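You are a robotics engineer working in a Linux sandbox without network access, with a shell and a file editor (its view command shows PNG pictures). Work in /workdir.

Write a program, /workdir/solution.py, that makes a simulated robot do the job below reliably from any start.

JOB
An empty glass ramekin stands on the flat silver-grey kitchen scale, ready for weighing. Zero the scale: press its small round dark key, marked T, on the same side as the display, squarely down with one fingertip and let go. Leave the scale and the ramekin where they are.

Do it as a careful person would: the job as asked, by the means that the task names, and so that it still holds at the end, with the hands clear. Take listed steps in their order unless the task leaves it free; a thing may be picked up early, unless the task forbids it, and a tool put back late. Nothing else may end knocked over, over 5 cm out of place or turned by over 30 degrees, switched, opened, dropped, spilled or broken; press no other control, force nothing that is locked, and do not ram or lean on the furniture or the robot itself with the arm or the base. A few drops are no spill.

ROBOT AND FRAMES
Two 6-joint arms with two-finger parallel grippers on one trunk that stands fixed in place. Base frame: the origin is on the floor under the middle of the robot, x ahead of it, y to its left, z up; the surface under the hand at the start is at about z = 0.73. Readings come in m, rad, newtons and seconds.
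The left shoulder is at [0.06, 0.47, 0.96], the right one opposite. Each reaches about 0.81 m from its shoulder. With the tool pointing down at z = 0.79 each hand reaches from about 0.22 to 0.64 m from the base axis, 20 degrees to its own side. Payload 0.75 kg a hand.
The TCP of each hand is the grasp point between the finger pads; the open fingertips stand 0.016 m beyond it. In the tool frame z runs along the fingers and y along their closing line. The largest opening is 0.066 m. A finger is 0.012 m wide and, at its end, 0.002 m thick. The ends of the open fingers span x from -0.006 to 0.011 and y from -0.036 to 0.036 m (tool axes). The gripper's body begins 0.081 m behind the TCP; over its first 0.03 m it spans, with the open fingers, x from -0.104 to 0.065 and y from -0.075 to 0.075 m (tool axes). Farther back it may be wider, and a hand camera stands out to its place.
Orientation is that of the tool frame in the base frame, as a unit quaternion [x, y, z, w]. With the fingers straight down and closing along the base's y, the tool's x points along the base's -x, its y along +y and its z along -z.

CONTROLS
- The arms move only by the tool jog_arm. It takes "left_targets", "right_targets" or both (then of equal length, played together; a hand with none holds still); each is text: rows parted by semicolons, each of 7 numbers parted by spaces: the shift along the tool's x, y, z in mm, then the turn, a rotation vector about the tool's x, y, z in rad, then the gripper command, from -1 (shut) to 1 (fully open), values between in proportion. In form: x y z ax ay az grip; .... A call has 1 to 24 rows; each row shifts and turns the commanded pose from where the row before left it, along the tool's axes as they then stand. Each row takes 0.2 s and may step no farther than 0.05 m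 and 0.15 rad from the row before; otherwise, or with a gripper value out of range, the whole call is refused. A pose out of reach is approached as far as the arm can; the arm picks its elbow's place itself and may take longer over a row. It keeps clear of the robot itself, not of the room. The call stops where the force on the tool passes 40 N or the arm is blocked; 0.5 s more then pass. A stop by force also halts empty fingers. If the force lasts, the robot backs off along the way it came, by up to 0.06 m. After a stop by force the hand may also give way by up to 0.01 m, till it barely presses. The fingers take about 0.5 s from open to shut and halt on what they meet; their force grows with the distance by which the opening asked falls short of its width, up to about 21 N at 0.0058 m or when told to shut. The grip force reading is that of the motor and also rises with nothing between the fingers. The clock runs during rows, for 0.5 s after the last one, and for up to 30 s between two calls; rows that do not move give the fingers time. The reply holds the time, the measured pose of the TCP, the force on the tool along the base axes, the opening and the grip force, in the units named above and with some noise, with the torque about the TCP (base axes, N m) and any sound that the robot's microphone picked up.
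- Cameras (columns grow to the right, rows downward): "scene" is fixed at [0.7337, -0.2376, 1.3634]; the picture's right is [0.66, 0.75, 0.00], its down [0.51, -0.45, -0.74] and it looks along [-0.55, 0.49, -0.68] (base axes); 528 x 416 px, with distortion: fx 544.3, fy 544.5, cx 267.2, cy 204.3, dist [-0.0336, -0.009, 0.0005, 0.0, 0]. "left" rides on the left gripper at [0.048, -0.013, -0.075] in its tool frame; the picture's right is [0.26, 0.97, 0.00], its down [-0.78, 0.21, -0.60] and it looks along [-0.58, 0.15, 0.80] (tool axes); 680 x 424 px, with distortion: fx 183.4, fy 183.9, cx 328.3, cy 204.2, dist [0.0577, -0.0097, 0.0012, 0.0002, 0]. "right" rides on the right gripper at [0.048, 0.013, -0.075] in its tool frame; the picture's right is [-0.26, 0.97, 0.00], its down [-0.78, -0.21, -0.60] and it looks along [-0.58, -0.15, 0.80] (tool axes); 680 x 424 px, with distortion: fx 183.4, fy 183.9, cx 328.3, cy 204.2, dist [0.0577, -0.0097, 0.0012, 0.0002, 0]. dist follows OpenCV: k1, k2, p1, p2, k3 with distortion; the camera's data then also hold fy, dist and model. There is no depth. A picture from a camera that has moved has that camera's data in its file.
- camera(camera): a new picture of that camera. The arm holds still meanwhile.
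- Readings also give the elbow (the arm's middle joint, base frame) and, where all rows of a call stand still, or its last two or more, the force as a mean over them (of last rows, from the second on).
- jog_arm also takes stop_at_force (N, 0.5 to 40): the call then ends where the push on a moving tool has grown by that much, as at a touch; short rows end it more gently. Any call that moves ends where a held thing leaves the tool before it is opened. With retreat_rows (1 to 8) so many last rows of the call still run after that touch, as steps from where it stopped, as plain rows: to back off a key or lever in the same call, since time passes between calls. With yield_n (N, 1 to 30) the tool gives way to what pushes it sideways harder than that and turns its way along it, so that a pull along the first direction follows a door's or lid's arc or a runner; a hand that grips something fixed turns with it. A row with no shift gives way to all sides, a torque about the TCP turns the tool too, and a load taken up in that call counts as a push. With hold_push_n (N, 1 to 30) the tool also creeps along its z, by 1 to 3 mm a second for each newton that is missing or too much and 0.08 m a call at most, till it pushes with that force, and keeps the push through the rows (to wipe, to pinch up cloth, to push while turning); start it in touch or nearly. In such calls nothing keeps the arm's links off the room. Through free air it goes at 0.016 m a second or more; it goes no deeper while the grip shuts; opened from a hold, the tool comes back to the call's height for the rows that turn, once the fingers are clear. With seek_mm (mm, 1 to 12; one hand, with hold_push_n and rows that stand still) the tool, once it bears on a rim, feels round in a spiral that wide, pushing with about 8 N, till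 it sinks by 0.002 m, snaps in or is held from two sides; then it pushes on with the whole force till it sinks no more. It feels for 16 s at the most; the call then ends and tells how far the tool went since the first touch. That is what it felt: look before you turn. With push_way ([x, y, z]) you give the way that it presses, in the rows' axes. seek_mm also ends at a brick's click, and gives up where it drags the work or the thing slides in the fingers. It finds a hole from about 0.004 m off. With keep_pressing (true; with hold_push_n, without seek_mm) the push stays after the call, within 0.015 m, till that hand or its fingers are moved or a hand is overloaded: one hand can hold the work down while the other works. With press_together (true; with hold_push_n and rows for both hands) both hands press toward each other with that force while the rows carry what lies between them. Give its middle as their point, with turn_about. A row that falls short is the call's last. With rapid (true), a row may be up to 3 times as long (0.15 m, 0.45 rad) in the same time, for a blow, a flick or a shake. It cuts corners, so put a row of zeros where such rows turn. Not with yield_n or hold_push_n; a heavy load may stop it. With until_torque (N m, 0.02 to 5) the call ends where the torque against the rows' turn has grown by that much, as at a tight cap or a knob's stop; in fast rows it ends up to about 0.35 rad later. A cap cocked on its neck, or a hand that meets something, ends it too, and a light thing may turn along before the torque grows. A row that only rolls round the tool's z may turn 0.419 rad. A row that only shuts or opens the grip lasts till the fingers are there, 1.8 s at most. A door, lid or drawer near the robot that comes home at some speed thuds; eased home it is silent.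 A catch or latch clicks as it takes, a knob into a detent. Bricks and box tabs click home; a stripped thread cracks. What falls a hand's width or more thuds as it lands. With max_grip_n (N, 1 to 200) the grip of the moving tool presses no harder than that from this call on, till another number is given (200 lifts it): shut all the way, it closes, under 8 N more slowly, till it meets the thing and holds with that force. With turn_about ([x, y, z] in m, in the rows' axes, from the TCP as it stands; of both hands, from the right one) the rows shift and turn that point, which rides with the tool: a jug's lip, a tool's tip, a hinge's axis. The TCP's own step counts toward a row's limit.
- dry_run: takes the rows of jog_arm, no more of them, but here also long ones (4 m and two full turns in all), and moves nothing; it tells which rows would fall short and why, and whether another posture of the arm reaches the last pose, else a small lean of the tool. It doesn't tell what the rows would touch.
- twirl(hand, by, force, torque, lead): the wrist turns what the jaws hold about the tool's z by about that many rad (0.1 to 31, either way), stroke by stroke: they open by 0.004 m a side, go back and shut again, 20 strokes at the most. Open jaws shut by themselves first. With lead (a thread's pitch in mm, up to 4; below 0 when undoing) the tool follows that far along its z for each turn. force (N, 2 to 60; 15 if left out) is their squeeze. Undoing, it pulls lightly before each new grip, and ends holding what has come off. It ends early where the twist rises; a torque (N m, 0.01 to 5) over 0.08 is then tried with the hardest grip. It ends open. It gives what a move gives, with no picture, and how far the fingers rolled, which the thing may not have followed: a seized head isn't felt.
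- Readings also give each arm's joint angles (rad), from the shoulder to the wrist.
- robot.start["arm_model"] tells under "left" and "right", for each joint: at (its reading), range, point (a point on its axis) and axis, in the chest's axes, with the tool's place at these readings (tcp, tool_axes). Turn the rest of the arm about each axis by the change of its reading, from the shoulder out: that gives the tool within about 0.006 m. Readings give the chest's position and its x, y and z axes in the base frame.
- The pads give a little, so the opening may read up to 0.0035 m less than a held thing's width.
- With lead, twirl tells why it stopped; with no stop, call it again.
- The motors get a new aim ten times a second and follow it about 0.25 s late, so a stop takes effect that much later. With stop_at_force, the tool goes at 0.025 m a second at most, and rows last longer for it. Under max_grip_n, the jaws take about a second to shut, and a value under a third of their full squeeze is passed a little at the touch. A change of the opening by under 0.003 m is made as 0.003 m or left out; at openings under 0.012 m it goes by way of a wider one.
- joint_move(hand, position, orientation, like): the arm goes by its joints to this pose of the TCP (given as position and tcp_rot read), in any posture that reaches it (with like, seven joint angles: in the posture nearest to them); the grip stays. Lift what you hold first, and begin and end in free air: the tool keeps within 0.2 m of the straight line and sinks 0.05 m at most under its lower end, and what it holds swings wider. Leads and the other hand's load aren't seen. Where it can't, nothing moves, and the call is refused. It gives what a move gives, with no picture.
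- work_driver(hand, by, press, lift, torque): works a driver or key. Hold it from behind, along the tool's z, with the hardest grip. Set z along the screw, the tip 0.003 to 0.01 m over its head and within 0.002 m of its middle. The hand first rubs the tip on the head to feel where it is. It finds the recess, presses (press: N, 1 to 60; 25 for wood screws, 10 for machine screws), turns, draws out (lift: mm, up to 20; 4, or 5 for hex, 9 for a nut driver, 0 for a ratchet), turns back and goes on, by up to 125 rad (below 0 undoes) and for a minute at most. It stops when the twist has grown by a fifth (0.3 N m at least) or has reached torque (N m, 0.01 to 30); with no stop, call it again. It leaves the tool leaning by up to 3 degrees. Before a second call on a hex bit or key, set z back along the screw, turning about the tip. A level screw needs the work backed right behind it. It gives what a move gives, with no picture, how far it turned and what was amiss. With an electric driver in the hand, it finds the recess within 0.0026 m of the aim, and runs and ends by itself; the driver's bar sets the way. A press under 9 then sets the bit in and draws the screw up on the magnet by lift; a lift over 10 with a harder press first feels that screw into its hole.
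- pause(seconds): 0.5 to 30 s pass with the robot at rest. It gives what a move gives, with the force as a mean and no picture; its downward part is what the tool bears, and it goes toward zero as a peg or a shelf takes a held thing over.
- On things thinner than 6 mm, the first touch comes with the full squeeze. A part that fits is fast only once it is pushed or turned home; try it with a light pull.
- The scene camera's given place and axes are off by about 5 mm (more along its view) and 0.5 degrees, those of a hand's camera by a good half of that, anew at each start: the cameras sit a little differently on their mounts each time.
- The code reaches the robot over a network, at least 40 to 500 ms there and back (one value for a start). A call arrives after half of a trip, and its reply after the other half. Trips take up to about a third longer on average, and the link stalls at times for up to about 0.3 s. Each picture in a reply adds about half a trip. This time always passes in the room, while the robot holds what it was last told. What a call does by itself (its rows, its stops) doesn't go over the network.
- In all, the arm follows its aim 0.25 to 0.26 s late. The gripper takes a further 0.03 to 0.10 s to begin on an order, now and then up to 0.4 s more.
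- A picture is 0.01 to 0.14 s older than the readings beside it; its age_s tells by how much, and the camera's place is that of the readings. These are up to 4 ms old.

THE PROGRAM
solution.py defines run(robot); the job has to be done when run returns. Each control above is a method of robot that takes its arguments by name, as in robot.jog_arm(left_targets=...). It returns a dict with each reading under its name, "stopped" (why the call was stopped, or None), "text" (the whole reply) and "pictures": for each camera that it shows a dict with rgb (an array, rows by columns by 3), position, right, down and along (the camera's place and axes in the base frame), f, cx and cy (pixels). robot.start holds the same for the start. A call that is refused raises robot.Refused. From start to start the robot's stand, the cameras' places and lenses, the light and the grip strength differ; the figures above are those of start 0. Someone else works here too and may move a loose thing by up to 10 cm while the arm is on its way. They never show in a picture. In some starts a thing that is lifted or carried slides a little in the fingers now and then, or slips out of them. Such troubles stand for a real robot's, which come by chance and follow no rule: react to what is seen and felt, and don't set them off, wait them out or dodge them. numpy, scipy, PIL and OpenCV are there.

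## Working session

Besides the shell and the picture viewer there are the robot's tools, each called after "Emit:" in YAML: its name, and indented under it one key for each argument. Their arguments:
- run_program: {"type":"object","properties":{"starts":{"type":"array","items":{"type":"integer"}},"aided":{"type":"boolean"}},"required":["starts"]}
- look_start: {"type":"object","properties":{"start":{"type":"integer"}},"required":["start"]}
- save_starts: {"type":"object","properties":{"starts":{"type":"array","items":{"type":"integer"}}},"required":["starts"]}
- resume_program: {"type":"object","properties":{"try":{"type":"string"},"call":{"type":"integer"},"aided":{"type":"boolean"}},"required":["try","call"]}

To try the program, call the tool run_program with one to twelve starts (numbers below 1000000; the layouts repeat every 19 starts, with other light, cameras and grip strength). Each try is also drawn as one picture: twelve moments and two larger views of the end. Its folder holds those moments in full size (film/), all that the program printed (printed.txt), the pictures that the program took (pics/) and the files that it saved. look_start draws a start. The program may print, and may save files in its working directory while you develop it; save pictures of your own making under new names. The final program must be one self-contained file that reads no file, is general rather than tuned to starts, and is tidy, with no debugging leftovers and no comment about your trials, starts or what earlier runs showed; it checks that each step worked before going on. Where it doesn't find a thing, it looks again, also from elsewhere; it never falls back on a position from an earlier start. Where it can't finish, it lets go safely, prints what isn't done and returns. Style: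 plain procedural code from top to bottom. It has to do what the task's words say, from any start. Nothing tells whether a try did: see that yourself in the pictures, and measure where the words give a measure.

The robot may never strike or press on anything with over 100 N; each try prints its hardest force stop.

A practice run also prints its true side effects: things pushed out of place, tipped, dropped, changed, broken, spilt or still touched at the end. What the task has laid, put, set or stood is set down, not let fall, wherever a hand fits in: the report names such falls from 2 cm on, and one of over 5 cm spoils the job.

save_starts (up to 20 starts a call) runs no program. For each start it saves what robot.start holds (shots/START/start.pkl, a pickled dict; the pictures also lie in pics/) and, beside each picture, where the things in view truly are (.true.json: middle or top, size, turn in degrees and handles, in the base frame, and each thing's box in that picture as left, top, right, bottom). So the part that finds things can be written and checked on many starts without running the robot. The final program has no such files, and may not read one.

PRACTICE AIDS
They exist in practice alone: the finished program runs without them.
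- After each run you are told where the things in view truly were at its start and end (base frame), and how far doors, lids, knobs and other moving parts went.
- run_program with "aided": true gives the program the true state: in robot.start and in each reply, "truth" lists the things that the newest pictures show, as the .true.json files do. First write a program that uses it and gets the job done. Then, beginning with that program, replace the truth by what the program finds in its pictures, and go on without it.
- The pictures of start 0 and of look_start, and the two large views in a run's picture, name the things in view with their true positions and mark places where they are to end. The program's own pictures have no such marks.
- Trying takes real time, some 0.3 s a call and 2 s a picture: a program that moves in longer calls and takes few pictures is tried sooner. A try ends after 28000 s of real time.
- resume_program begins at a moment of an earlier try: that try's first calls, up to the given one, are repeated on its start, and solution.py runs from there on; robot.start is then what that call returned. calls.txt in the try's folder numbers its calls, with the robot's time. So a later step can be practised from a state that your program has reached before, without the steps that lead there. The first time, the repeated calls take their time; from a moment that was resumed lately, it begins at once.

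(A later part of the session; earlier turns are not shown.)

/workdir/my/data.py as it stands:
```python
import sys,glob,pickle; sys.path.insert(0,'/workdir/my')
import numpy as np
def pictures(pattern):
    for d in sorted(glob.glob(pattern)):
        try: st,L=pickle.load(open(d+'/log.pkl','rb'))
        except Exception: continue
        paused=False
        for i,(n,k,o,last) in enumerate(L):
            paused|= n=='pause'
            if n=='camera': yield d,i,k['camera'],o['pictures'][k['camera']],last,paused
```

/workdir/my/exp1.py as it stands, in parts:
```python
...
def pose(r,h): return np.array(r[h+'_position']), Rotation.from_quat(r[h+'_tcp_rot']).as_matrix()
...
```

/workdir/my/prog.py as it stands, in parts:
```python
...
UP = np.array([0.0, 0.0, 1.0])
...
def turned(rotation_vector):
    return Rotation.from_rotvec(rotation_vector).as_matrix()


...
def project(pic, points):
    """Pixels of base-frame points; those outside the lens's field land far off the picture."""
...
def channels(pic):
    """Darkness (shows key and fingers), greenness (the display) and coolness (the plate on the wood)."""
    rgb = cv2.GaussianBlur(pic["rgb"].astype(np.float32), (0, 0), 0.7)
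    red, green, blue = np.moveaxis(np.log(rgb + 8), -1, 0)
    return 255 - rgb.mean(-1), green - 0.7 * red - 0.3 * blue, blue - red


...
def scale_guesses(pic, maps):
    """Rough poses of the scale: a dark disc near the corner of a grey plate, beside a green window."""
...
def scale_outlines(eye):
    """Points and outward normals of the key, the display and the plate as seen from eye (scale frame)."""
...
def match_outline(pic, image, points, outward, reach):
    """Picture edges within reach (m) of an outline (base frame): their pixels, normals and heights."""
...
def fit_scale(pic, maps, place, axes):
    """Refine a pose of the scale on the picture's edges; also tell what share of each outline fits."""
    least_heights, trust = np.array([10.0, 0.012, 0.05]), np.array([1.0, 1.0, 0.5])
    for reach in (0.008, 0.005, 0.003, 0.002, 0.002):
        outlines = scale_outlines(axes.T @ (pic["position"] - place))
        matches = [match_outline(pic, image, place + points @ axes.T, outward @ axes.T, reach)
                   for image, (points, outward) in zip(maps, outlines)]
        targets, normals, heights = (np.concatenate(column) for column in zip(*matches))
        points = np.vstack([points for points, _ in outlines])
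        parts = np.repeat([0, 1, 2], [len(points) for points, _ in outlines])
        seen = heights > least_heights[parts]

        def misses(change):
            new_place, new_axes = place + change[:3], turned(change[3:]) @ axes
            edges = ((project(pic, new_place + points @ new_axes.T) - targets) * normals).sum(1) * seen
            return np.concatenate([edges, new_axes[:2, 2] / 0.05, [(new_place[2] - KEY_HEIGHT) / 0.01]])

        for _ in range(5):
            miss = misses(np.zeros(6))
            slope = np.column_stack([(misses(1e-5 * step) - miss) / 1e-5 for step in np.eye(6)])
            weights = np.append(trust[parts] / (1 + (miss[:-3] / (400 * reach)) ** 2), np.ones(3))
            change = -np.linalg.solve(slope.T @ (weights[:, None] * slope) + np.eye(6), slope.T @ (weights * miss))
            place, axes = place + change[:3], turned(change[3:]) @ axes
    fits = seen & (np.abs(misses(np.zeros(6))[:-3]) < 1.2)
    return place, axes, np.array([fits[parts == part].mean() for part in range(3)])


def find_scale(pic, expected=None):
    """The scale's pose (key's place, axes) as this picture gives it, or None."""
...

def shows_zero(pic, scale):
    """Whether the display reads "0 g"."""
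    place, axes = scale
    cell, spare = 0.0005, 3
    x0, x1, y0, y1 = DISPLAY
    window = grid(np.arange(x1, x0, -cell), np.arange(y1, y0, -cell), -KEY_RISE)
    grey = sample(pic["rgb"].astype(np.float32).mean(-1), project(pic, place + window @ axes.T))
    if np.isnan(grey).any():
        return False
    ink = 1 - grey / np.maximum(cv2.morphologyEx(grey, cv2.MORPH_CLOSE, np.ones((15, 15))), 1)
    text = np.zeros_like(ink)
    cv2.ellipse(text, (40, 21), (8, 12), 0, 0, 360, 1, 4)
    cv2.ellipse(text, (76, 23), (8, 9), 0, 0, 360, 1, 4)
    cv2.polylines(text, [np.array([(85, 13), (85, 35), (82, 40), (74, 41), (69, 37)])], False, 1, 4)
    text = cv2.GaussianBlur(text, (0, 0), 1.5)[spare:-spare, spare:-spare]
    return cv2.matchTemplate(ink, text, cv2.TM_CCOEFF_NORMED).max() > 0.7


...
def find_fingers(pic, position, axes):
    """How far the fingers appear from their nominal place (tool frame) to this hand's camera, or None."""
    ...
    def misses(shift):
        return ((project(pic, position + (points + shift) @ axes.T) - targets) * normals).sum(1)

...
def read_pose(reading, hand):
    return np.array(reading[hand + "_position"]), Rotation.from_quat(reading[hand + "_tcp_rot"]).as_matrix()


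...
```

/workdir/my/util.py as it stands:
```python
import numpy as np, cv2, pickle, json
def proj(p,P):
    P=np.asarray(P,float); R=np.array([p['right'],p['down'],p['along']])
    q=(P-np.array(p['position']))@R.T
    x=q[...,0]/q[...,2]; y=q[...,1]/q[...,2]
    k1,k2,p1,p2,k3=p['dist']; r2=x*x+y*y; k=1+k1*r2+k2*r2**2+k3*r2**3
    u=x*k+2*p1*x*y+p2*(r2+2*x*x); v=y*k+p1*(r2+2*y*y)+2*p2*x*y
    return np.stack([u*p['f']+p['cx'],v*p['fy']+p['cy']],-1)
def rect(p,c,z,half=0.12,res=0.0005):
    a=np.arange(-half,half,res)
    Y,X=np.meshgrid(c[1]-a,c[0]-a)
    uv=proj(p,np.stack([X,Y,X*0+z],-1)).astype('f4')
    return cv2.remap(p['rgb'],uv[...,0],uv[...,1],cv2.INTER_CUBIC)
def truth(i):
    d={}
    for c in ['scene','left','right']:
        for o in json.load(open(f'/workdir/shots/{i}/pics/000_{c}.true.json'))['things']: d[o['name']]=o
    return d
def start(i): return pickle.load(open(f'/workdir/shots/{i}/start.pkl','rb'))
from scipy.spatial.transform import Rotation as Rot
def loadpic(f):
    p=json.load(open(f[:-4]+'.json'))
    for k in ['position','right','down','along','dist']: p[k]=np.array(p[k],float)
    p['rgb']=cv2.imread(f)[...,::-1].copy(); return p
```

```bash
cd /workdir/my && cat > t9.py <<'E'
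import sys; sys.path.insert(0,'/workdir/my')
from util import *
import prog as P
from multiprocessing import Pool
np.set_printoptions(precision=2,suppress=True,linewidth=200)
def one(i):
    s=start(i); k=np.array(truth(i)['kitchen scale tare button']['handles'][0]); o=f'{i:3d} {k[:2]}'; fp=0
    for c in ['scene','left','right']:
        p=s['pictures'][c]; m=P.channels(p); F=[P.fit_scale(p,m,*g) for g in P.scale_guesses(p,m)]
        good=[f for f in F if np.linalg.norm((f[0]-k)[:2])<0.045 and abs(np.arctan2(f[1][1,0],f[1][0,0]))<0.2]
        bad=[f for f in F if not any(f is g for g in good) and f[2][:2].min()>0.3]
        fp=max([fp]+[f[2].sum() for f in bad])
        f=P.find_scale(p)
        o+=f' | {c[0]} '+('-' if f is None else 'ok' if np.linalg.norm((f[0]-k)[:2])<0.045 and abs(np.arctan2(f[1][1,0],f[1][0,0]))<0.2 else 'WRONG')+(f' {max(good,key=lambda f:f[2].sum())[2]}' if good else '')
        if c!='scene':
            sh=P.find_fingers(p,*P.read_pose(s,c)); o+=' NOFINGERS' if sh is None else ''
    return o+f' fp {fp:.2f}'
if __name__=='__main__':
    with Pool(4) as pool:
        for o in pool.map(one,range(79)): print(o)
E
nproc; OMP_NUM_THREADS=1 python t9.py; cat > t10.py <<'E'
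import sys
from data import *
import prog as P
np.set_printoptions(precision=2,suppress=True,linewidth=200)
prev=None
for d,i,c,p,last,paused in pictures(sys.argv[1]):
    if prev is None: prev=P.find_scale(p); continue
    f=P.fit_scale(p,P.channels(p),*prev); print(d[-12:],i,c,f[2],f[0]*1000)
    prev=f[:2]
E
python t10.py '/workdir/runs/008_start77777'
```

```text
2
  0 [0.39 0.04] | s ok [1.   0.96 1.  ] | l - | r ok [1.   1.   0.73] fp 1.56
  1 [ 0.49 -0.01] | s ok [1.   0.92 1.  ] | l ok [1.   0.98 0.75] | r - fp 0.94
  2 [ 0.44 -0.01] | s ok [1.   0.85 0.82] | l ok [1.   0.79 0.91] | r ok [1.   1.   0.91] fp 1.25
  3 [0.39 0.04] | s ok [1.   0.52 1.  ] | l - | r ok [1.   0.9  0.98] fp 1.57
  4 [ 0.49 -0.01] | s ok [1.   0.58 1.  ] | l - [0.   0.92 0.61] | r - fp 1.04
  5 [ 0.44 -0.01] | s ok [1.   0.83 1.  ] | l - | r ok [1.   0.98 0.93] fp 1.54
  6 [0.39 0.04] | s ok [1. 1. 1.] | l ok [1.   0.92 0.98] | r ok [1.   0.94 1.  ] fp 1.19
  7 [ 0.49 -0.01] | s ok [1.   0.48 1.  ] | l - | r - fp 1.55
  8 [ 0.44 -0.01] | s ok [1.   0.73 0.98] | l - | r ok [1.   1.   0.84] fp 1.35
  9 [0.39 0.04] | s ok [1.  0.9 1. ] | l - | r ok [1.   0.96 0.86] fp 0.88
 10 [ 0.49 -0.01] | s ok [1. 1. 1.] | l - | r - fp 1.06
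 11 [ 0.44 -0.01] | s ok [1. 1. 1.] | l ok [0.78 0.85 0.84] | r ok [1.   1.   0.89] fp 1.66
 12 [ 0.49 -0.01] | s ok [1.   0.42 0.95] | l - [0.14 0.81 0.64] | r - fp 1.69
 13 [ 0.44 -0.01] | s ok [1. 1. 1.] | l ok [1.   0.88 1.  ] | r ok [1.   0.96 0.89] fp 1.21
 14 [ 0.49 -0.01] | s ok [1.   0.96 0.77] | l - | r - fp 1.22
 15 [ 0.44 -0.01] | s ok [0.92 0.96 1.  ] | l ok [1.   0.96 0.93] | r - fp 1.26
 16 [ 0.49 -0.01] | s ok [1.   0.94 0.82] | l - [0.22 0.6  0.36] | r ok [1.   1.   0.89] fp 1.10
 17 [ 0.44 -0.01] | s ok [0.94 1.   1.  ] | l ok [1.   0.98 1.  ] | r ok [1.   1.   0.86] fp 1.15
 18 [ 0.44 -0.01] | s ok [1.   0.9  0.86] | l ok [1.   0.98 0.89] | r ok [1. 1. 1.] fp 0.79
 19 [0.39 0.04] | s ok [1. 1. 1.] | l ok [1. 1. 1.] | r ok [0.75 0.96 0.8 ] fp 1.57
 20 [ 0.49 -0.01] | s ok [1.   0.96 1.  ] | l - | r - fp 1.46
 21 [ 0.44 -0.01] | s ok [1.   0.88 0.8 ] | l ok [1. 1. 1.] | r ok [0.69 0.9  0.8 ] fp 1.11
 22 [0.39 0.04] | s ok [1. 1. 1.] | l ok [1.   0.88 0.73] | r ok [1.   0.98 1.  ] fp 1.65
 23 [ 0.49 -0.01] | s ok [1.   0.98 0.98] | l ok [1.   0.54 0.86] | r - fp 1.09
 24 [ 0.44 -0.01] | s ok [1.   1.   0.98] | l ok [1.   0.98 0.91] | r ok [1.   0.98 0.86] fp 0.84
 25 [0.39 0.04] | s ok [1.  0.6 1. ] | l ok [1. 1. 1.] | r - fp 1.21
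 26 [ 0.49 -0.01] | s ok [1.   0.94 0.73] | l - | r - fp 1.29
 27 [ 0.44 -0.01] | s ok [1. 1. 1.] | l - | r ok [1.   0.96 1.  ] fp 1.00
 28 [0.39 0.04] | s - [1.   0.27 1.  ] | l - | r ok [1.   0.73 0.8 ] fp 1.19
 29 [ 0.49 -0.01] | s ok [1.   0.96 0.98] | l - [0.28 0.54 0.61] | r - fp 1.31
 30 [ 0.44 -0.01] | s ok [1.   0.96 0.91] | l - | r ok [1.   1.   0.95] fp 1.12
 31 [ 0.49 -0.01] | s ok [1.   0.88 1.  ] | l - | r - fp 1.50
 32 [ 0.44 -0.01] | s ok [1.   0.88 1.  ] | l - | r - fp 1.15
 33 [ 0.49 -0.01] | s ok [1.   1.   0.86] | l - | r - fp 1.07
 34 [ 0.44 -0.01] | s ok [1.   0.83 1.  ] | l ok [1.   0.69 0.84] | r ok [1.   1.   0.98] fp 1.19
 35 [ 0.49 -0.01] | s ok [1.   0.92 1.  ] | l ok [1.   0.46 0.89] | r - fp 1.11
 36 [ 0.44 -0.01] | s ok [1.   1.   0.77] | l ok [1.   0.98 0.93] | r ok [1.   1.   0.75] fp 1.73
 37 [ 0.44 -0.01] | s ok [1.   1.   0.91] | l ok [1.   0.98 1.  ] | r - fp 1.05
 38 [0.39 0.04] | s ok [1.   0.98 1.  ] | l ok [0.86 1.   1.  ] | r ok [1.   1.   0.93] fp 0.94
 39 [ 0.49 -0.01] | s ok [1.   0.96 0.8 ] | l - | r ok [1.   0.98 0.8 ] fp 1.13
 40 [ 0.44 -0.01] | s - [1.   0.27 1.  ] | l ok [1.   0.92 1.  ] | r ok [1.   0.96 1.  ] fp 0.99
 41 [0.39 0.04] | s ok [1. 1. 1.] | l ok [1.   1.   0.98] | r ok [1.   1.   0.89] fp 1.11
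 42 [ 0.49 -0.01] | s ok [1.   0.94 1.  ] | l ok [1.   0.56 0.86] | r ok [1.   0.98 0.77] fp 1.10
 43 [ 0.44 -0.01] | s ok [1.   0.94 1.  ] | l ok [1.   1.   0.93] | r ok [1.   0.88 0.84] fp 1.27
 44 [0.39 0.04] | s ok [1.   0.9  0.84] | l ok [1.   0.98 0.93] | r ok [1.   0.92 0.98] fp 1.05
 45 [ 0.49 -0.01] | s ok [1. 1. 1.] | l - | r - fp 0.00
 46 [ 0.44 -0.01] | s ok [1.   0.85 0.73] | l ok [1.   1.   0.89] | r - fp 1.20
 47 [0.39 0.04] | s ok [1. 1. 1.] | l ok [1.   0.85 1.  ] | r ok [1.   0.98 0.89] fp 1.46
 48 [ 0.49 -0.01] | s ok [1.   0.92 1.  ] | l - | r - fp 0.75
 49 [ 0.44 -0.01] | s ok [1. 1. 1.] | l ok [1.   0.96 1.  ] | r ok [0.92 1.   0.75] fp 1.43
 50 [ 0.49 -0.01] | s ok [1. 1. 1.] | l - | r ok [1.   1.   0.75] fp 1.64
 51 [ 0.44 -0.01] | s ok [1.   0.9  0.75] | l ok [1.   0.98 0.95] | r - fp 1.59
 52 [ 0.49 -0.01] | s ok [1.   0.88 0.89] | l - | r - fp 1.15
 53 [ 0.44 -0.01] | s ok [1.   0.96 1.  ] | l ok [1.   0.96 0.98] | r ok [1.   1.   0.84] fp 0.92
 54 [ 0.49 -0.01] | s ok [1.   0.96 1.  ] | l - | r - fp 1.14
 55 [ 0.44 -0.01] | s ok [1. 1. 1.] | l ok [1.   0.98 0.93] | r - fp 1.07
 56 [ 0.44 -0.01] | s ok [1.   0.94 1.  ] | l ok [1.   0.98 0.84] | r - [0.61 0.23 0.07] fp 1.41
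 57 [0.39 0.04] | s ok [1.   0.96 1.  ] | l ok [1.   0.94 1.  ] | r ok [1.   0.96 0.84] fp 1.44
 58 [ 0.49 -0.01] | s ok [1.   0.98 0.77] | l - | r ok [1.   1.   0.86] fp 0.98
 59 [ 0.44 -0.01] | s ok [1.   0.85 1.  ] | l ok [1.   0.96 1.  ] | r ok [1.   0.96 0.82] fp 1.44
 60 [0.39 0.04] | s ok [1.   0.98 1.  ] | l ok [1.   0.88 1.  ] | r ok [1.   0.98 0.95] fp 1.11
 61 [ 0.49 -0.01] | s ok [1.   0.69 1.  ] | l - | r ok [1.   1.   0.75] fp 1.11
 62 [ 0.44 -0.01] | s ok [1. 1. 1.] | l - | r - fp 1.51
 63 [0.39 0.04] | s ok [1.   0.96 0.89] | l ok [1.   0.96 1.  ] | r ok [1.   0.96 1.  ] fp 1.24
 64 [ 0.49 -0.01] | s ok [1.   0.88 0.73] | l ok [1.   0.54 0.86] | r - fp 0.00
 65 [ 0.44 -0.01] | s ok [1.   0.42 0.95] | l - | r - fp 1.20
 66 [0.39 0.04] | s ok [1.   1.   0.75] | l ok [1. 1. 1.] | r ok [1.   1.   0.77] fp 1.43
 67 [ 0.49 -0.01] | s ok [1.   0.94 0.95] | l - | r ok [0.72 1.   0.75] fp 1.39
 68 [ 0.44 -0.01] | s ok [1.   1.   0.98] | l ok [1.   0.9  0.95] | r ok [1.   0.98 0.84] fp 1.02
 69 [ 0.49 -0.01] | s ok [1.   0.92 0.91] | l - [0.31 0.94 0.64] | r - fp 1.41
 70 [ 0.44 -0.01] | s ok [1.   1.   0.86] | l ok [1.   1.   0.95] | r - fp 1.11
 71 [ 0.49 -0.01] | s ok [1.   0.94 1.  ] | l - | r - fp 1.28
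 72 [ 0.44 -0.01] | s ok [1.   0.98 0.77] | l ok [1.   0.85 0.89] | r ok [1.   1.   0.75] fp 0.89
 73 [ 0.49 -0.01] | s ok [1.  0.9 1. ] | l - | r - fp 1.63
 74 [ 0.44 -0.01] | s ok [1.   0.96 1.  ] | l ok [1.   1.   0.98] | r ok [1.   0.96 0.86] fp 1.22
 75 [ 0.44 -0.01] | s ok [1.  0.9 1. ] | l ok [1.   1.   0.91] | r ok [1.   1.   0.82] fp 1.17
 76 [0.39 0.04] | s ok [1.   0.94 1.  ] | l - | r ok [1.   0.92 0.91] fp 0.99
 77 [ 0.49 -0.01] | s ok [1.   0.98 0.84] | l - [0.25 0.44 0.3 ] | r ok [1.   0.98 0.8 ] fp 1.51
 78 [ 0.44 -0.01] | s ok [1.   0.73 0.64] | l ok [1.   0.94 1.  ] | r - fp 1.34
8_start77777 5 right [1.   0.98 0.68] [495.91  -9.52 745.43]
8_start77777 7 right [1.   1.   0.77] [495.73  -9.58 745.91]
8_start77777 9 right [1.   0.98 0.68] [495.12  -8.44 745.69]
8_start77777 11 right [0.94 0.94 0.66] [495.17  -8.07 745.65]
8_start77777 13 right [0.78 0.9  0.52] [495.1   -7.89 745.64]
8_start77777 15 right [0.47 0.85 0.27] [495.06  -7.34 745.93]
8_start77777 18 right [1.   1.   0.77] [495.72  -9.05 745.84]
```

```bash
cd /workdir/my && cat > t11.py <<'E'
import sys,cv2
from data import *
import prog as P
tiles=[]
for pat,ids in [('/workdir/runs/008_start77777',(13,15)),('/workdir/runs/008_start18',(11,13))]:
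  prev=None
  for d,i,c,p,last,paused in pictures(pat):
    if prev is None: prev=P.find_scale(p); continue
    m=P.channels(p); f=P.fit_scale(p,m,*prev); prev=f[:2]
    if i in ids:
        eye=f[1].T@(p['position']-f[0]); print(i,f[2],eye*1000)
        s=2; x0=(270 if c=='right' else 130); im=cv2.resize(p['rgb'][:300,x0:x0+340],None,fx=s,fy=s,interpolation=cv2.INTER_CUBIC)
        for mm,(pts,out) in zip(m,P.scale_outlines(eye)):
            W=f[0]+pts@f[1].T
            t,n,h=P.match_outline(p,mm,W,out@f[1].T,0.002)
            for a,b in zip(P.project(p,W),t):
                cv2.circle(im,tuple(((a-[x0,0])*s+.5).round().astype(int)),1,(255,0,0),-1); cv2.circle(im,tuple(((b-[x0,0])*s+.5).round().astype(int)),1,(0,0,255),-1)
        tiles.append(im)
cv2.imwrite('a.png',np.vstack([np.hstack(tiles[i:i+2]) for i in range(0,len(tiles),2)])[...,::-1])
E
python t11.py
```

```text
13 [0.77777778 0.89583333 0.52272727] [-56.12328079  -4.82745568  98.76428881]
15 [0.47222222 0.85416667 0.27272727] [-54.9762823   -4.39087673  86.23877911]
11 [0.83333333 0.95833333 1.        ] [-47.29058737 -19.11363565  99.09763911]
13 [0.47222222 0.875      0.88636364] [-47.05910731 -19.48601065  83.71621248]
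```

View /workdir/my/a.png

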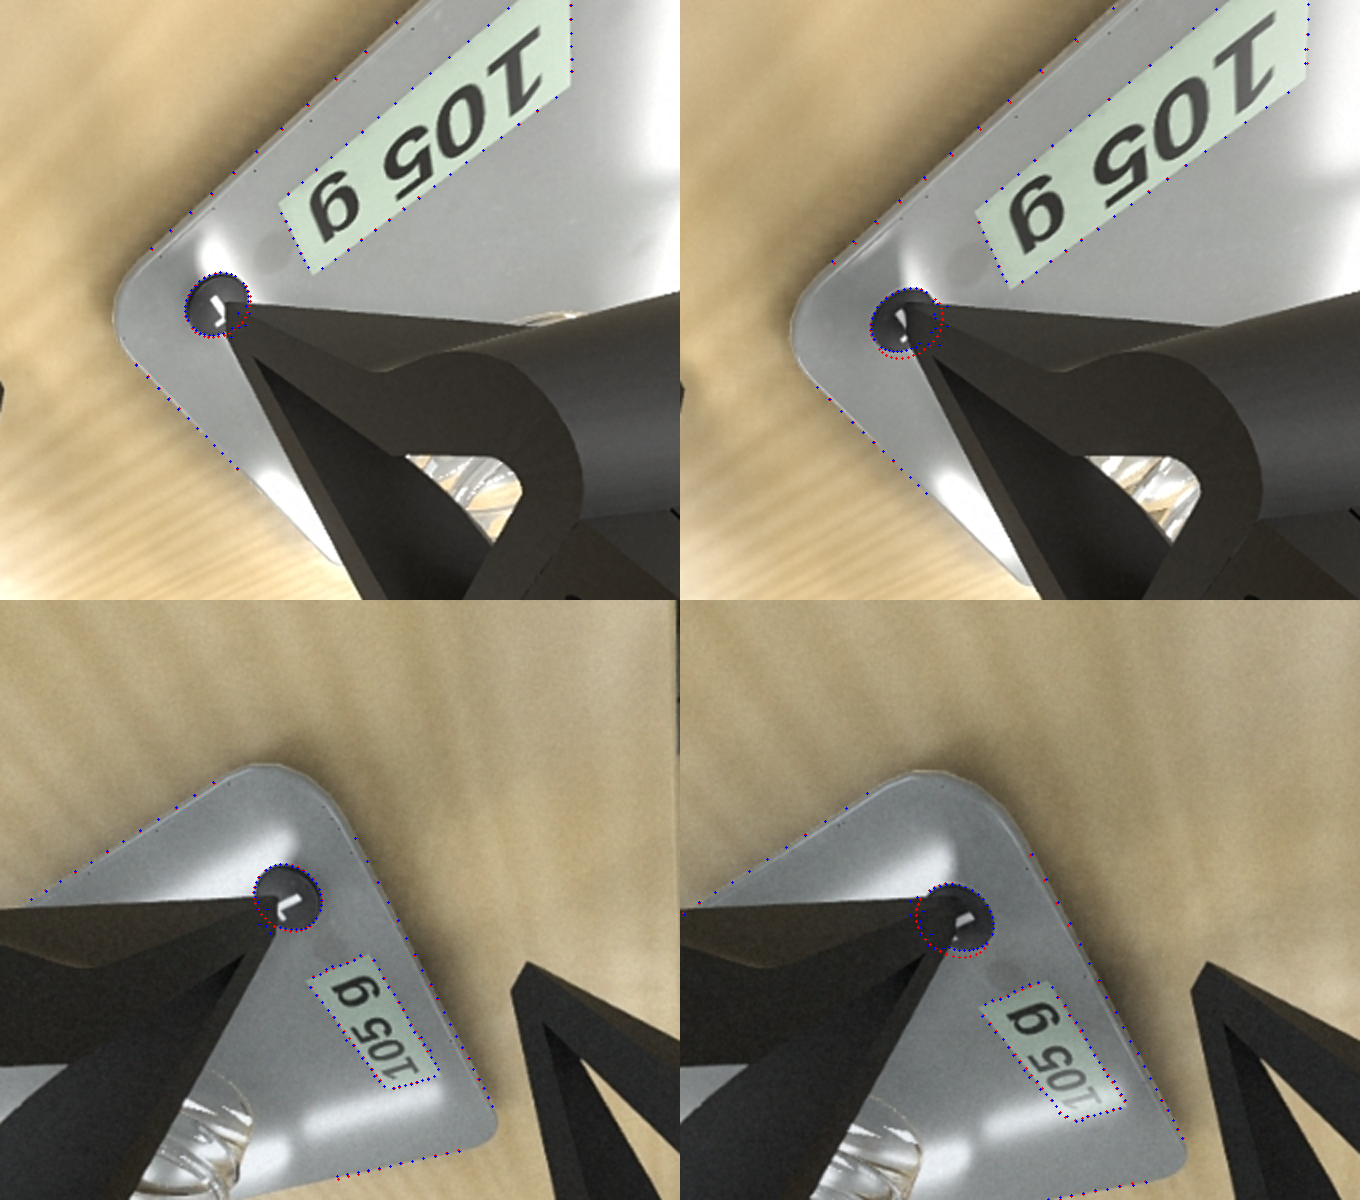

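```bash
cd /workdir && python - <<'E'
s=open('my/prog.py').read()
old=s[s.index('    fits = seen & (np.abs(misses(np.zeros(6))'):s.index('def shows_zero')]
new='''    fitting = seen & (np.abs(misses(np.zeros(6))[:-3]) < 1.2)
    key, display, plate = (fitting[parts == part].mean() for part in range(3))
    return (key + display + plate if key > 0.4 and display > 0.2 else 0), (place, axes)


def find_scale(pic, expected=None):
    """The scale's pose (key's place, axes) as this picture gives it, or None.

    Where the scale is expected, less of it needs to show: from near by, the fingers hide a part.
    """
    maps = channels(pic)
    score, scale = 0, None
    if expected:
        score, scale = fit_scale(pic, maps, *expected)
        score += 0.3
    if score < 2.5:
        fits = [fit_scale(pic, maps, *guess) for guess in scale_guesses(pic, maps)]
        score, scale = max(fits + [(score, scale)], key=lambda fit: fit[0])
    return scale if score > 1.95 else None


'''
s=s.replace(old,new)
s=s.replace('''    """Refine a pose of the scale on the picture's edges; also tell what share of each outline fits."""''','''    """Refine a pose of the scale on the picture's edges. Returns a score (3 if all outlines fit) and the pose."""''')
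s=s.replace("TM_CCOEFF_NORMED).max() > 0.7","TM_CCOEFF_NORMED).max() > 0.75")
open('my/prog.py','w').write(s)
E
cd my; cat > t9.py <<'E'
import sys; sys.path.insert(0,'/workdir/my')
from util import *
import prog as P
from multiprocessing import Pool
def one(i):
    s=start(i); k=np.array(truth(i)['kitchen scale tare button']['handles'][0]); out=[]
    for c in ['scene','left','right']:
        p=s['pictures'][c]; m=P.channels(p); F=[P.fit_scale(p,m,*g) for g in P.scale_guesses(p,m)]
        ok=lambda f:np.linalg.norm((f[0]-k)[:2])<0.045 and abs(np.arctan2(f[1][1,0],f[1][0,0]))<0.2
        out.append([max([0]+[a for a,f in F if ok(f)]),max([0]+[a for a,f in F if not ok(f)])])
    return out
if __name__=='__main__':
    with Pool(2) as pool: R=np.array(pool.map(one,range(79)))
    print('found',(R[...,0]>1.95).sum(0),'lowest scene',np.sort(R[:,0,0])[:5],'top false',np.sort(R[...,1].ravel())[-8:])
E
OMP_NUM_THREADS=1 python t9.py
cat > faults.py <<'E'


# ---- fault injection
import os
_locate=locate_scale; _find=find_scale; _press2=press_key; _sight2=sight_key; _best=best_stance; _run2=run
ST={'n':0,'press':0,'sight':0,'find':0}
MODE=[None]
def locate_scale(robot,arms):
    s=_locate(robot,arms); ST['n']+=1
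    print(' located',None if s is None else s[0]*1000)
    if MODE[0]=='moved' and ST['n']==1 and s:
        a=RNG.uniform(0,2*np.pi); d=0.1*np.array([np.cos(a),np.sin(a),0]); t=RNG.uniform(-.4,.4); print(' fake shift',d*1000,np.degrees(t))
        return s[0]+d, turned(t*UP)@s[1]
    return s
def find_scale(pic,expected=None):
    ST['find']+=1
    if MODE[0]=='blind' and (ST['find']<=4 or pic['f']>400): return None
    if MODE[0]=='blind2' and (ST['find']<=8 or pic['f']>400): return None
    return _find(pic,expected)
def press_key(robot,arm,way,ov):
    ST['press']+=1
    if MODE[0]=='shallow' and ST['press']==1: way=way*0; ov=-0.001
    _press2(robot,arm,way,ov)
def sight_key(robot,arm,expected):
    ST['sight']+=1
    if MODE[0]=='lost' and ST['sight']==5: print(' fake lost'); return None
    return _sight2(robot,arm,expected)
def best_stance(arm,key,ax):
    if MODE[0]=='right' and arm['hand']=='left': return None
    return _best(arm,key,ax)
RNG=np.random.default_rng(int.from_bytes(os.urandom(4),'little'))
def run(robot):
    MODE[0]=str(RNG.choice(MODES)); print('MODE',MODE[0]); _run2(robot)
E
cd ..; (cat my/prog.py my/dev.py my/faults.py; echo "MODES=['moved']; VERBOSE=True") > solution.py; python -c "import solution"
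```

```text
found [79 43 46] lowest scene [2.27083333 2.27083333 2.3655303  2.37121212 2.37121212] top false [1.57007576 1.59027778 1.63131313 1.63699495 1.64646465 1.66414141
 1.69191919 1.73295455]
```

Emit:
run_program:
  starts: [19,20,21,22,23,24]

```text
start 19: the program ran to its end; ended at 31 s after 18 calls; force stops 0; side effects: none; picture: runs/012_start19/film.png
truly, at the start (base frame, m): kitchen scale tare button middle [0.394, 0.045, 0.749], slid to -0.0 (shut 0.0, open 0.002); glass ramekin middle [0.498, 0.1, 0.767], turned -90.0 degrees; kitchen scale middle [0.48, 0.1, 0.738], turned -90.0 degrees; side plate middle [0.72, 0.24, 0.739], turned -90.0 degrees
truly, at the end (base frame, m): kitchen scale tare button middle [0.394, 0.045, 0.749], slid to -0.0 (shut 0.0, open 0.002); glass ramekin middle [0.498, 0.1, 0.767], turned -90.0 degrees; kitchen scale middle [0.48, 0.1, 0.738], turned -90.0 degrees; index card middle [0.63, -0.4, 0.73], turned -86.0 degrees; sponge middle [0.63, -0.24, 0.746]; buttercream tub lid middle [0.65, 0.475, 0.772], turned -150.0 degrees; buttercream tub middle [0.65, 0.475, 0.751], turned -150.0 degrees
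truly, parts that move: kitchen scale tare button slides from 0 (shut) to 2 (open) mm: -0 at the start, -0 to 2 on the way, -0 at the end; dial turns from 0 (shut) to 355 (open) degrees: 0 at the start, 0 to 0 on the way, 0 at the end; surface cleaner bottle trigger turns from 0 (shut) to 20 (open) degrees: -0 at the start, -0 to -0 on the way, -0 at the end
MODE moved
 located [394.9  33.7 751.3]
 fake shift [ 96.1 -27.7   0. ] -13.691906313051888
 7.0 l way[-95.6  33.3 -92.7] K[394.7  42.9 749.6] rot[-0.9  0.9 -3.4] lean 8.0 drop 9.1
 9.9 l way[ -3.2 -10.1 -74.9] K[389.4  37.3 752.9] rot[-1.7 -0.6 -3. ] lean 1.2 drop -1.4
 12.4 l way[ -2.5   1.8 -54.3] K[389.9  37.5 752.6] rot[-1.4 -0.9 -2.9] lean 0.9 drop 0.4
 15.0 l way[ -0.3   1.1 -23.1] K[390.   38.  752.3] rot[-1.6 -0.8 -2.9] lean 1.1 drop -1.2
 17.5 l way[  0.7   0.9 -11.1] K[390.2  38.1 752.5] rot[-1.9 -1.1 -2.8] lean 1.8 drop -2.1
 bottom: 20.5 l way[0.6 1.1 2.7] K[390.6  37.9 753. ] rot[-2.  -0.9 -2.5] lean 1.7 drop -2.1
 press moved [  0.5  -0.4 -13.3] Fz 4.4->12.3
 zero? True 183.4
Done: the scale reads 0 g.

start 20: the program ran to its end; ended at 24 s after 18 calls; force stops 0; side effects: none; picture: runs/012_start20/film.png
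truly, at the start (base frame, m): kitchen scale tare button middle [0.494, -0.005, 0.749], slid to -0.0 (shut 0.0, open 0.002); glass ramekin middle [0.598, 0.05, 0.767], turned -90.0 degrees; kitchen scale middle [0.58, 0.05, 0.738], turned -90.0 degrees
truly, at the end (base frame, m): kitchen scale tare button middle [0.494, -0.005, 0.749], slid to -0.0 (shut 0.0, open 0.002); glass ramekin middle [0.598, 0.05, 0.767], turned -90.0 degrees; kitchen scale middle [0.58, 0.05, 0.738], turned -90.0 degrees
truly, parts that move: kitchen scale tare button slides from 0 (shut) to 2 (open) mm: -0 at the start, -0 to 2 on the way, -0 at the end; dial turns from 0 (shut) to 355 (open) degrees: 0 at the start, 0 to 0 on the way, 0 at the end
MODE moved
 located [497.9  -8.8 757.6]
 fake shift [-93.9  34.3   0. ] 14.82843392237419
 5.7 l way[  87.7  -26.3 -101.4] K[491.3   3.9 743.4] rot[-2.2 -2.7  6.2] lean 1.8 drop -2.1
 7.8 l way[  5.6  -7.7 -85.9] K[493.7  -4.5 752.3] rot[-2.9  0.4  5.4] lean 6.9 drop 8.0
 9.6 l way[ -0.9  -1.9 -39.3] K[494.8  -4.3 752.4] rot[-2.6  0.9  5.5] lean 8.1 drop 9.5
 11.3 l way[ -0.3  -1.4 -17.6] K[495.4  -4.1 752.4] rot[-2.9  1.   5.7] lean 8.0 drop 9.3
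 13.0 l way[  0.3   0.4 -10.7] K[495.3  -3.6 752.5] rot[-3.1  0.1  5.8] lean 7.1 drop 8.3
 bottom: 15.1 l way[-1.   2.2  2.5] K[495.7  -3.9 753.3] rot[-3.2  1.   6.2] lean 8.2 drop 9.5
 press moved [  1.6  -2.  -12.7] Fz 4.4->9.9
 zero? True 183.4
Done: the scale reads 0 g.

start 21: the program ran to its end; ended at 26 s after 22 calls; force stops 0; side effects: none; picture: runs/012_start21/film.png
truly, at the start (base frame, m): kitchen scale tare button middle [0.444, -0.005, 0.749], slid to -0.0 (shut 0.0, open 0.002); glass ramekin middle [0.548, 0.05, 0.767], turned -90.0 degrees; kitchen scale middle [0.53, 0.05, 0.738], turned -90.0 degrees; buttercream tub lid middle [0.7, 0.425, 0.772], turned -150.0 degrees; buttercream tub middle [0.7, 0.425, 0.751], turned -150.0 degrees; side plate middle [0.77, 0.19, 0.739], turned -90.0 degrees
truly, at the end (base frame, m): kitchen scale tare button middle [0.444, -0.005, 0.749], slid to -0.0 (shut 0.0, open 0.002); glass ramekin middle [0.548, 0.05, 0.767], turned -90.0 degrees; sponge middle [0.68, -0.29, 0.746]; kitchen scale middle [0.53, 0.05, 0.738], turned -90.0 degrees; buttercream tub lid middle [0.7, 0.425, 0.772], turned -150.0 degrees; index card middle [0.68, -0.45, 0.73], turned -86.0 degrees; buttercream tub middle [0.7, 0.425, 0.751], turned -150.0 degrees
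truly, parts that move: kitchen scale tare button slides from 0 (shut) to 2 (open) mm: -0 at the start, -0 to 2 on the way, -0 at the end; dial turns from 0 (shut) to 355 (open) degrees: 0 at the start, 0 to 0 on the way, 0 at the end; surface cleaner bottle trigger turns from 0 (shut) to 20 (open) degrees: -0 at the start, -0 to -0 on the way, -0 at the end
MODE moved
 located [452.5   4.4 749.6]
 fake shift [ 27.1 -96.3   0. ] 13.15904563539515
 LOST
 located [452.8   5.  750.7]
 10.9 l way[ -9.5  -9.8 -93.5] K[443.4  -2.9 751.8] rot[-0.1  0.6 -0.4] lean 2.5 drop 3.0
 12.2 l way[ -0.9  -1.6 -94. ] K[443.9  -3.2 752.3] rot[-0.   0.7 -0.5] lean 2.2 drop 2.6
 13.8 l way[ -0.3  -0.1 -46.1] K[443.3  -3.6 750.3] rot[ 0.8  0.3 -0.5] lean 1.5 drop 1.4
 15.2 l way[  0.    1.  -21.9] K[444.   -3.3 750.9] rot[ 0.5  0.2 -0.5] lean 0.9 drop 0.9
 16.7 l way[ 1.6 -0.6 -8.8] K[444.1  -3.3 751.1] rot[ 0.2 -0.2 -0.4] lean 1.0 drop -1.0
 bottom: 18.6 l way[0.6 1.1 2.5] K[444.8  -3.3 751.5] rot[ 0.1  0.4 -0.1] lean 0.3 drop 0.3
 press moved [  1.4  -1.6 -11.3] Fz 4.6->8.9
 zero? True 183.4
Done: the scale reads 0 g.

start 22: the program ran to its end; ended at 27 s after 18 calls; force stops 0; side effects: none; picture: runs/012_start22/film.png
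truly, at the start (base frame, m): kitchen scale tare button middle [0.394, 0.045, 0.749], slid to -0.0 (shut 0.0, open 0.002); glass ramekin middle [0.498, 0.1, 0.767], turned -90.0 degrees; kitchen scale middle [0.48, 0.1, 0.738], turned -90.0 degrees; sponge middle [0.63, -0.24, 0.746]; side plate middle [0.72, 0.24, 0.739], turned -90.0 degrees; buttercream tub lid middle [0.65, 0.475, 0.772], turned -150.0 degrees; buttercream tub middle [0.65, 0.475, 0.751], turned -150.0 degrees; index card middle [0.63, -0.4, 0.73], turned -86.0 degrees; surface cleaner bottle middle [0.78, -0.24, 0.842], turned 180.0 degrees; sugar pearl pot middle [0.788, 0.392, 0.749], turned -90.0 degrees; dial middle [0.8, 0.09, 0.777], turned to 0.0 degrees (shut 0.0, open 355.0); kitchen timer middle [0.8, 0.09, 0.747], turned -90.0 degrees
truly, at the end (base frame, m): kitchen scale tare button middle [0.394, 0.045, 0.749], slid to -0.0 (shut 0.0, open 0.002); glass ramekin middle [0.498, 0.1, 0.767], turned -90.0 degrees; kitchen scale middle [0.48, 0.1, 0.738], turned -90.0 degrees; sponge middle [0.63, -0.24, 0.746]; index card middle [0.63, -0.4, 0.73], turned -86.0 degrees; buttercream tub lid middle [0.65, 0.475, 0.772], turned -150.0 degrees; buttercream tub middle [0.65, 0.475, 0.751], turned -150.0 degrees
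truly, parts that move: kitchen scale tare button slides from 0 (shut) to 2 (open) mm: -0 at the start, -0 to 2 on the way, -0 at the end; dial turns from 0 (shut) to 355 (open) degrees: 0 at the start, 0 to 0 on the way, 0 at the end
MODE moved
 located [403.4  49.1 763.6]
 fake shift [-22.7 -97.4   0. ] 6.369103684750186
 6.2 l way[  7.6  89.7 -86.3] K[389.8  44.9 755.5] rot[-1.7  1.4  0.8] lean 2.8 drop 2.4
 8.8 l way[  6.4  -1.8 -77.4] K[392.9  46.  752.8] rot[-1.2  1.5  1.6] lean 1.0 drop 1.2
 11.0 l way[ -3.3   2.3 -58.5] K[392.8  45.6 752.7] rot[-0.9  1.   1.8] lean 2.8 drop 3.1
 13.2 l way[ -0.1   0.  -25.3] K[393.8  46.1 752.9] rot[-0.7  1.7  1.9] lean 1.6 drop 1.9
 15.4 l way[ -0.7   0.8 -13. ] K[393.8  46.2 753.2] rot[-1.   1.3  1.9] lean 1.2 drop 1.4
 bottom: 18.2 l way[ 1.  -0.4  2.7] K[394.4  46.4 753.3] rot[-1.6 -0.3  2.2] lean 1.2 drop -1.1
 press moved [ -1.    1.4 -15.2] Fz 5.3->16.7
 zero? True 183.4
Done: the scale reads 0 g.

start 23: the program ran to its end; ended at 32 s after 22 calls; force stops 0; side effects: none; picture: runs/012_start23/film.png
truly, at the start (base frame, m): kitchen scale tare button middle [0.494, -0.005, 0.749], slid to -0.0 (shut 0.0, open 0.002); glass ramekin middle [0.598, 0.05, 0.767], turned -90.0 degrees; kitchen scale middle [0.58, 0.05, 0.738], turned -90.0 degrees; sponge middle [0.73, -0.29, 0.746]
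truly, at the end (base frame, m): kitchen scale tare button middle [0.494, -0.005, 0.749], slid to -0.0 (shut 0.0, open 0.002); glass ramekin middle [0.598, 0.05, 0.767], turned -90.0 degrees; kitchen scale middle [0.58, 0.05, 0.738], turned -90.0 degrees
truly, parts that move: kitchen scale tare button slides from 0 (shut) to 2 (open) mm: -0 at the start, -0 to 2 on the way, -0 at the end; dial turns from 0 (shut) to 355 (open) degrees: 0 at the start, 0 to 0 on the way, 0 at the end
MODE moved
 located [492.6  -4.5 750.5]
 fake shift [-4.6 99.9  0. ] -22.873029271462336
 LOST
 located [492.1  -4.1 751.3]
 12.6 l way[ -1.8  -9.1 -91.4] K[491.1 -11.1 752.5] rot[ 0.3 -1.4 -3.3] lean 9.0 drop 10.3
 14.5 l way[ -0.3  -3.  -93.4] K[491.2 -11.2 752.4] rot[ 0.4 -1.4 -3.2] lean 9.8 drop 11.5
 16.5 l way[ -3.2   1.4 -49.8] K[490.6 -11.7 750.6] rot[ 1.1 -2.1 -3.4] lean 9.9 drop 11.5
 18.5 l way[  2.1  -1.5 -16.4] K[490.6 -11.  751.3] rot[ 0.4 -2.3 -3.3] lean 7.1 drop 8.2
 20.4 l way[ -0.1   1.6 -14.2] K[491. -11. 751.] rot[ 0.7 -2.1 -3.4] lean 8.5 drop 10.0
 bottom: 22.9 l way[1.2 1.1 1.8] K[491.8 -11.2 750.9] rot[ 0.2 -2.7 -3.2] lean 7.6 drop 8.8
 press moved [ -0.4   0.4 -15.9] Fz 4.2->10.4
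 zero? True 183.4
Done: the scale reads 0 g.

start 24: the program ran to its end; ended at 29 s after 20 calls; force stops 0; side effects: none; picture: runs/012_start24/film.png
truly, at the start (base frame, m): kitchen scale tare button middle [0.444, -0.005, 0.749], slid to -0.0 (shut 0.0, open 0.002); glass ramekin middle [0.548, 0.05, 0.767], turned -90.0 degrees; kitchen scale middle [0.53, 0.05, 0.738], turned -90.0 degrees; sponge middle [0.68, -0.29, 0.746]; side plate middle [0.77, 0.19, 0.739], turned -90.0 degrees
truly, at the end (base frame, m): kitchen scale tare button middle [0.444, -0.005, 0.749], slid to -0.0 (shut 0.0, open 0.002); glass ramekin middle [0.548, 0.05, 0.767], turned -90.0 degrees; sponge middle [0.68, -0.29, 0.746]; kitchen scale middle [0.53, 0.05, 0.738], turned -90.0 degrees; buttercream tub lid middle [0.7, 0.425, 0.772], turned -150.0 degrees; index card middle [0.68, -0.45, 0.73], turned -86.0 degrees; buttercream tub middle [0.7, 0.425, 0.751], turned -150.0 degrees
truly, parts that move: kitchen scale tare button slides from 0 (shut) to 2 (open) mm: -0 at the start, -0 to 2 on the way, -0 at the end; dial turns from 0 (shut) to 355 (open) degrees: 0 at the start, 0 to 0 on the way, 0 at the end
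MODE moved
 located [451.3  -5.9 747.2]
 fake shift [-81.3  58.2   0. ] 0.9140956432401147
 5.6 l way[  75.9  -47.5 -100.6] K[447.2   5.1 746.9] rot[ 1.2 -1.1  3.9] lean 3.3 drop 3.1
 8.1 l way[  0.3  -6.5 -90.3] K[446.3  -0.7 750.3] rot[1.7 0.1 3.9] lean 3.1 drop 3.7
 10.3 l way[ -3.8  -2.1 -44. ] K[446.1  -1.3 749.5] rot[ 2.3 -0.   3.7] lean 3.4 drop 4.0
 12.4 l way[ -0.4   2.3 -22.9] K[446.2  -0.6 749.4] rot[ 2.1 -0.2  3.8] lean 3.0 drop 3.6
 14.7 l way[ 3.  -1.  -7.7] K[446.6  -0.2 749.9] rot[ 1.8 -0.6  3.8] lean 1.3 drop 1.5
 16.9 l way[ 0.6  1.7 -7.3] K[446.3  -0.4 749.5] rot[ 1.9 -0.6  3.9] lean 1.8 drop 2.1
 bottom: 19.4 l way[0.8 1.6 2.1] K[447.2  -0.6 750. ] rot[1.9 0.1 4.1] lean 2.5 drop 2.9
 press moved [ 0.5 -0.1 -9. ] Fz 3.4->9.7
 zero? True 183.4
Done: the scale reads 0 g.
```

```bash
cd /workdir && python - <<'E'
import sys; sys.path.insert(0,'my')
from data import *
import cv2
T=[]
for r in ['012_start21','012_start23']:
    ps=list(pictures('/workdir/runs/'+r)); print(ps[1][2]); T.append(ps[1][3]['rgb'])
cv2.imwrite('my/a.png',np.hstack(T)[...,::-1])
E
(cat my/prog.py my/dev.py my/faults.py; echo "MODES=['blind','blind2','shallow','lost','right','right']") > solution.py; python -c "import solution"
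```

```text
right
left
```

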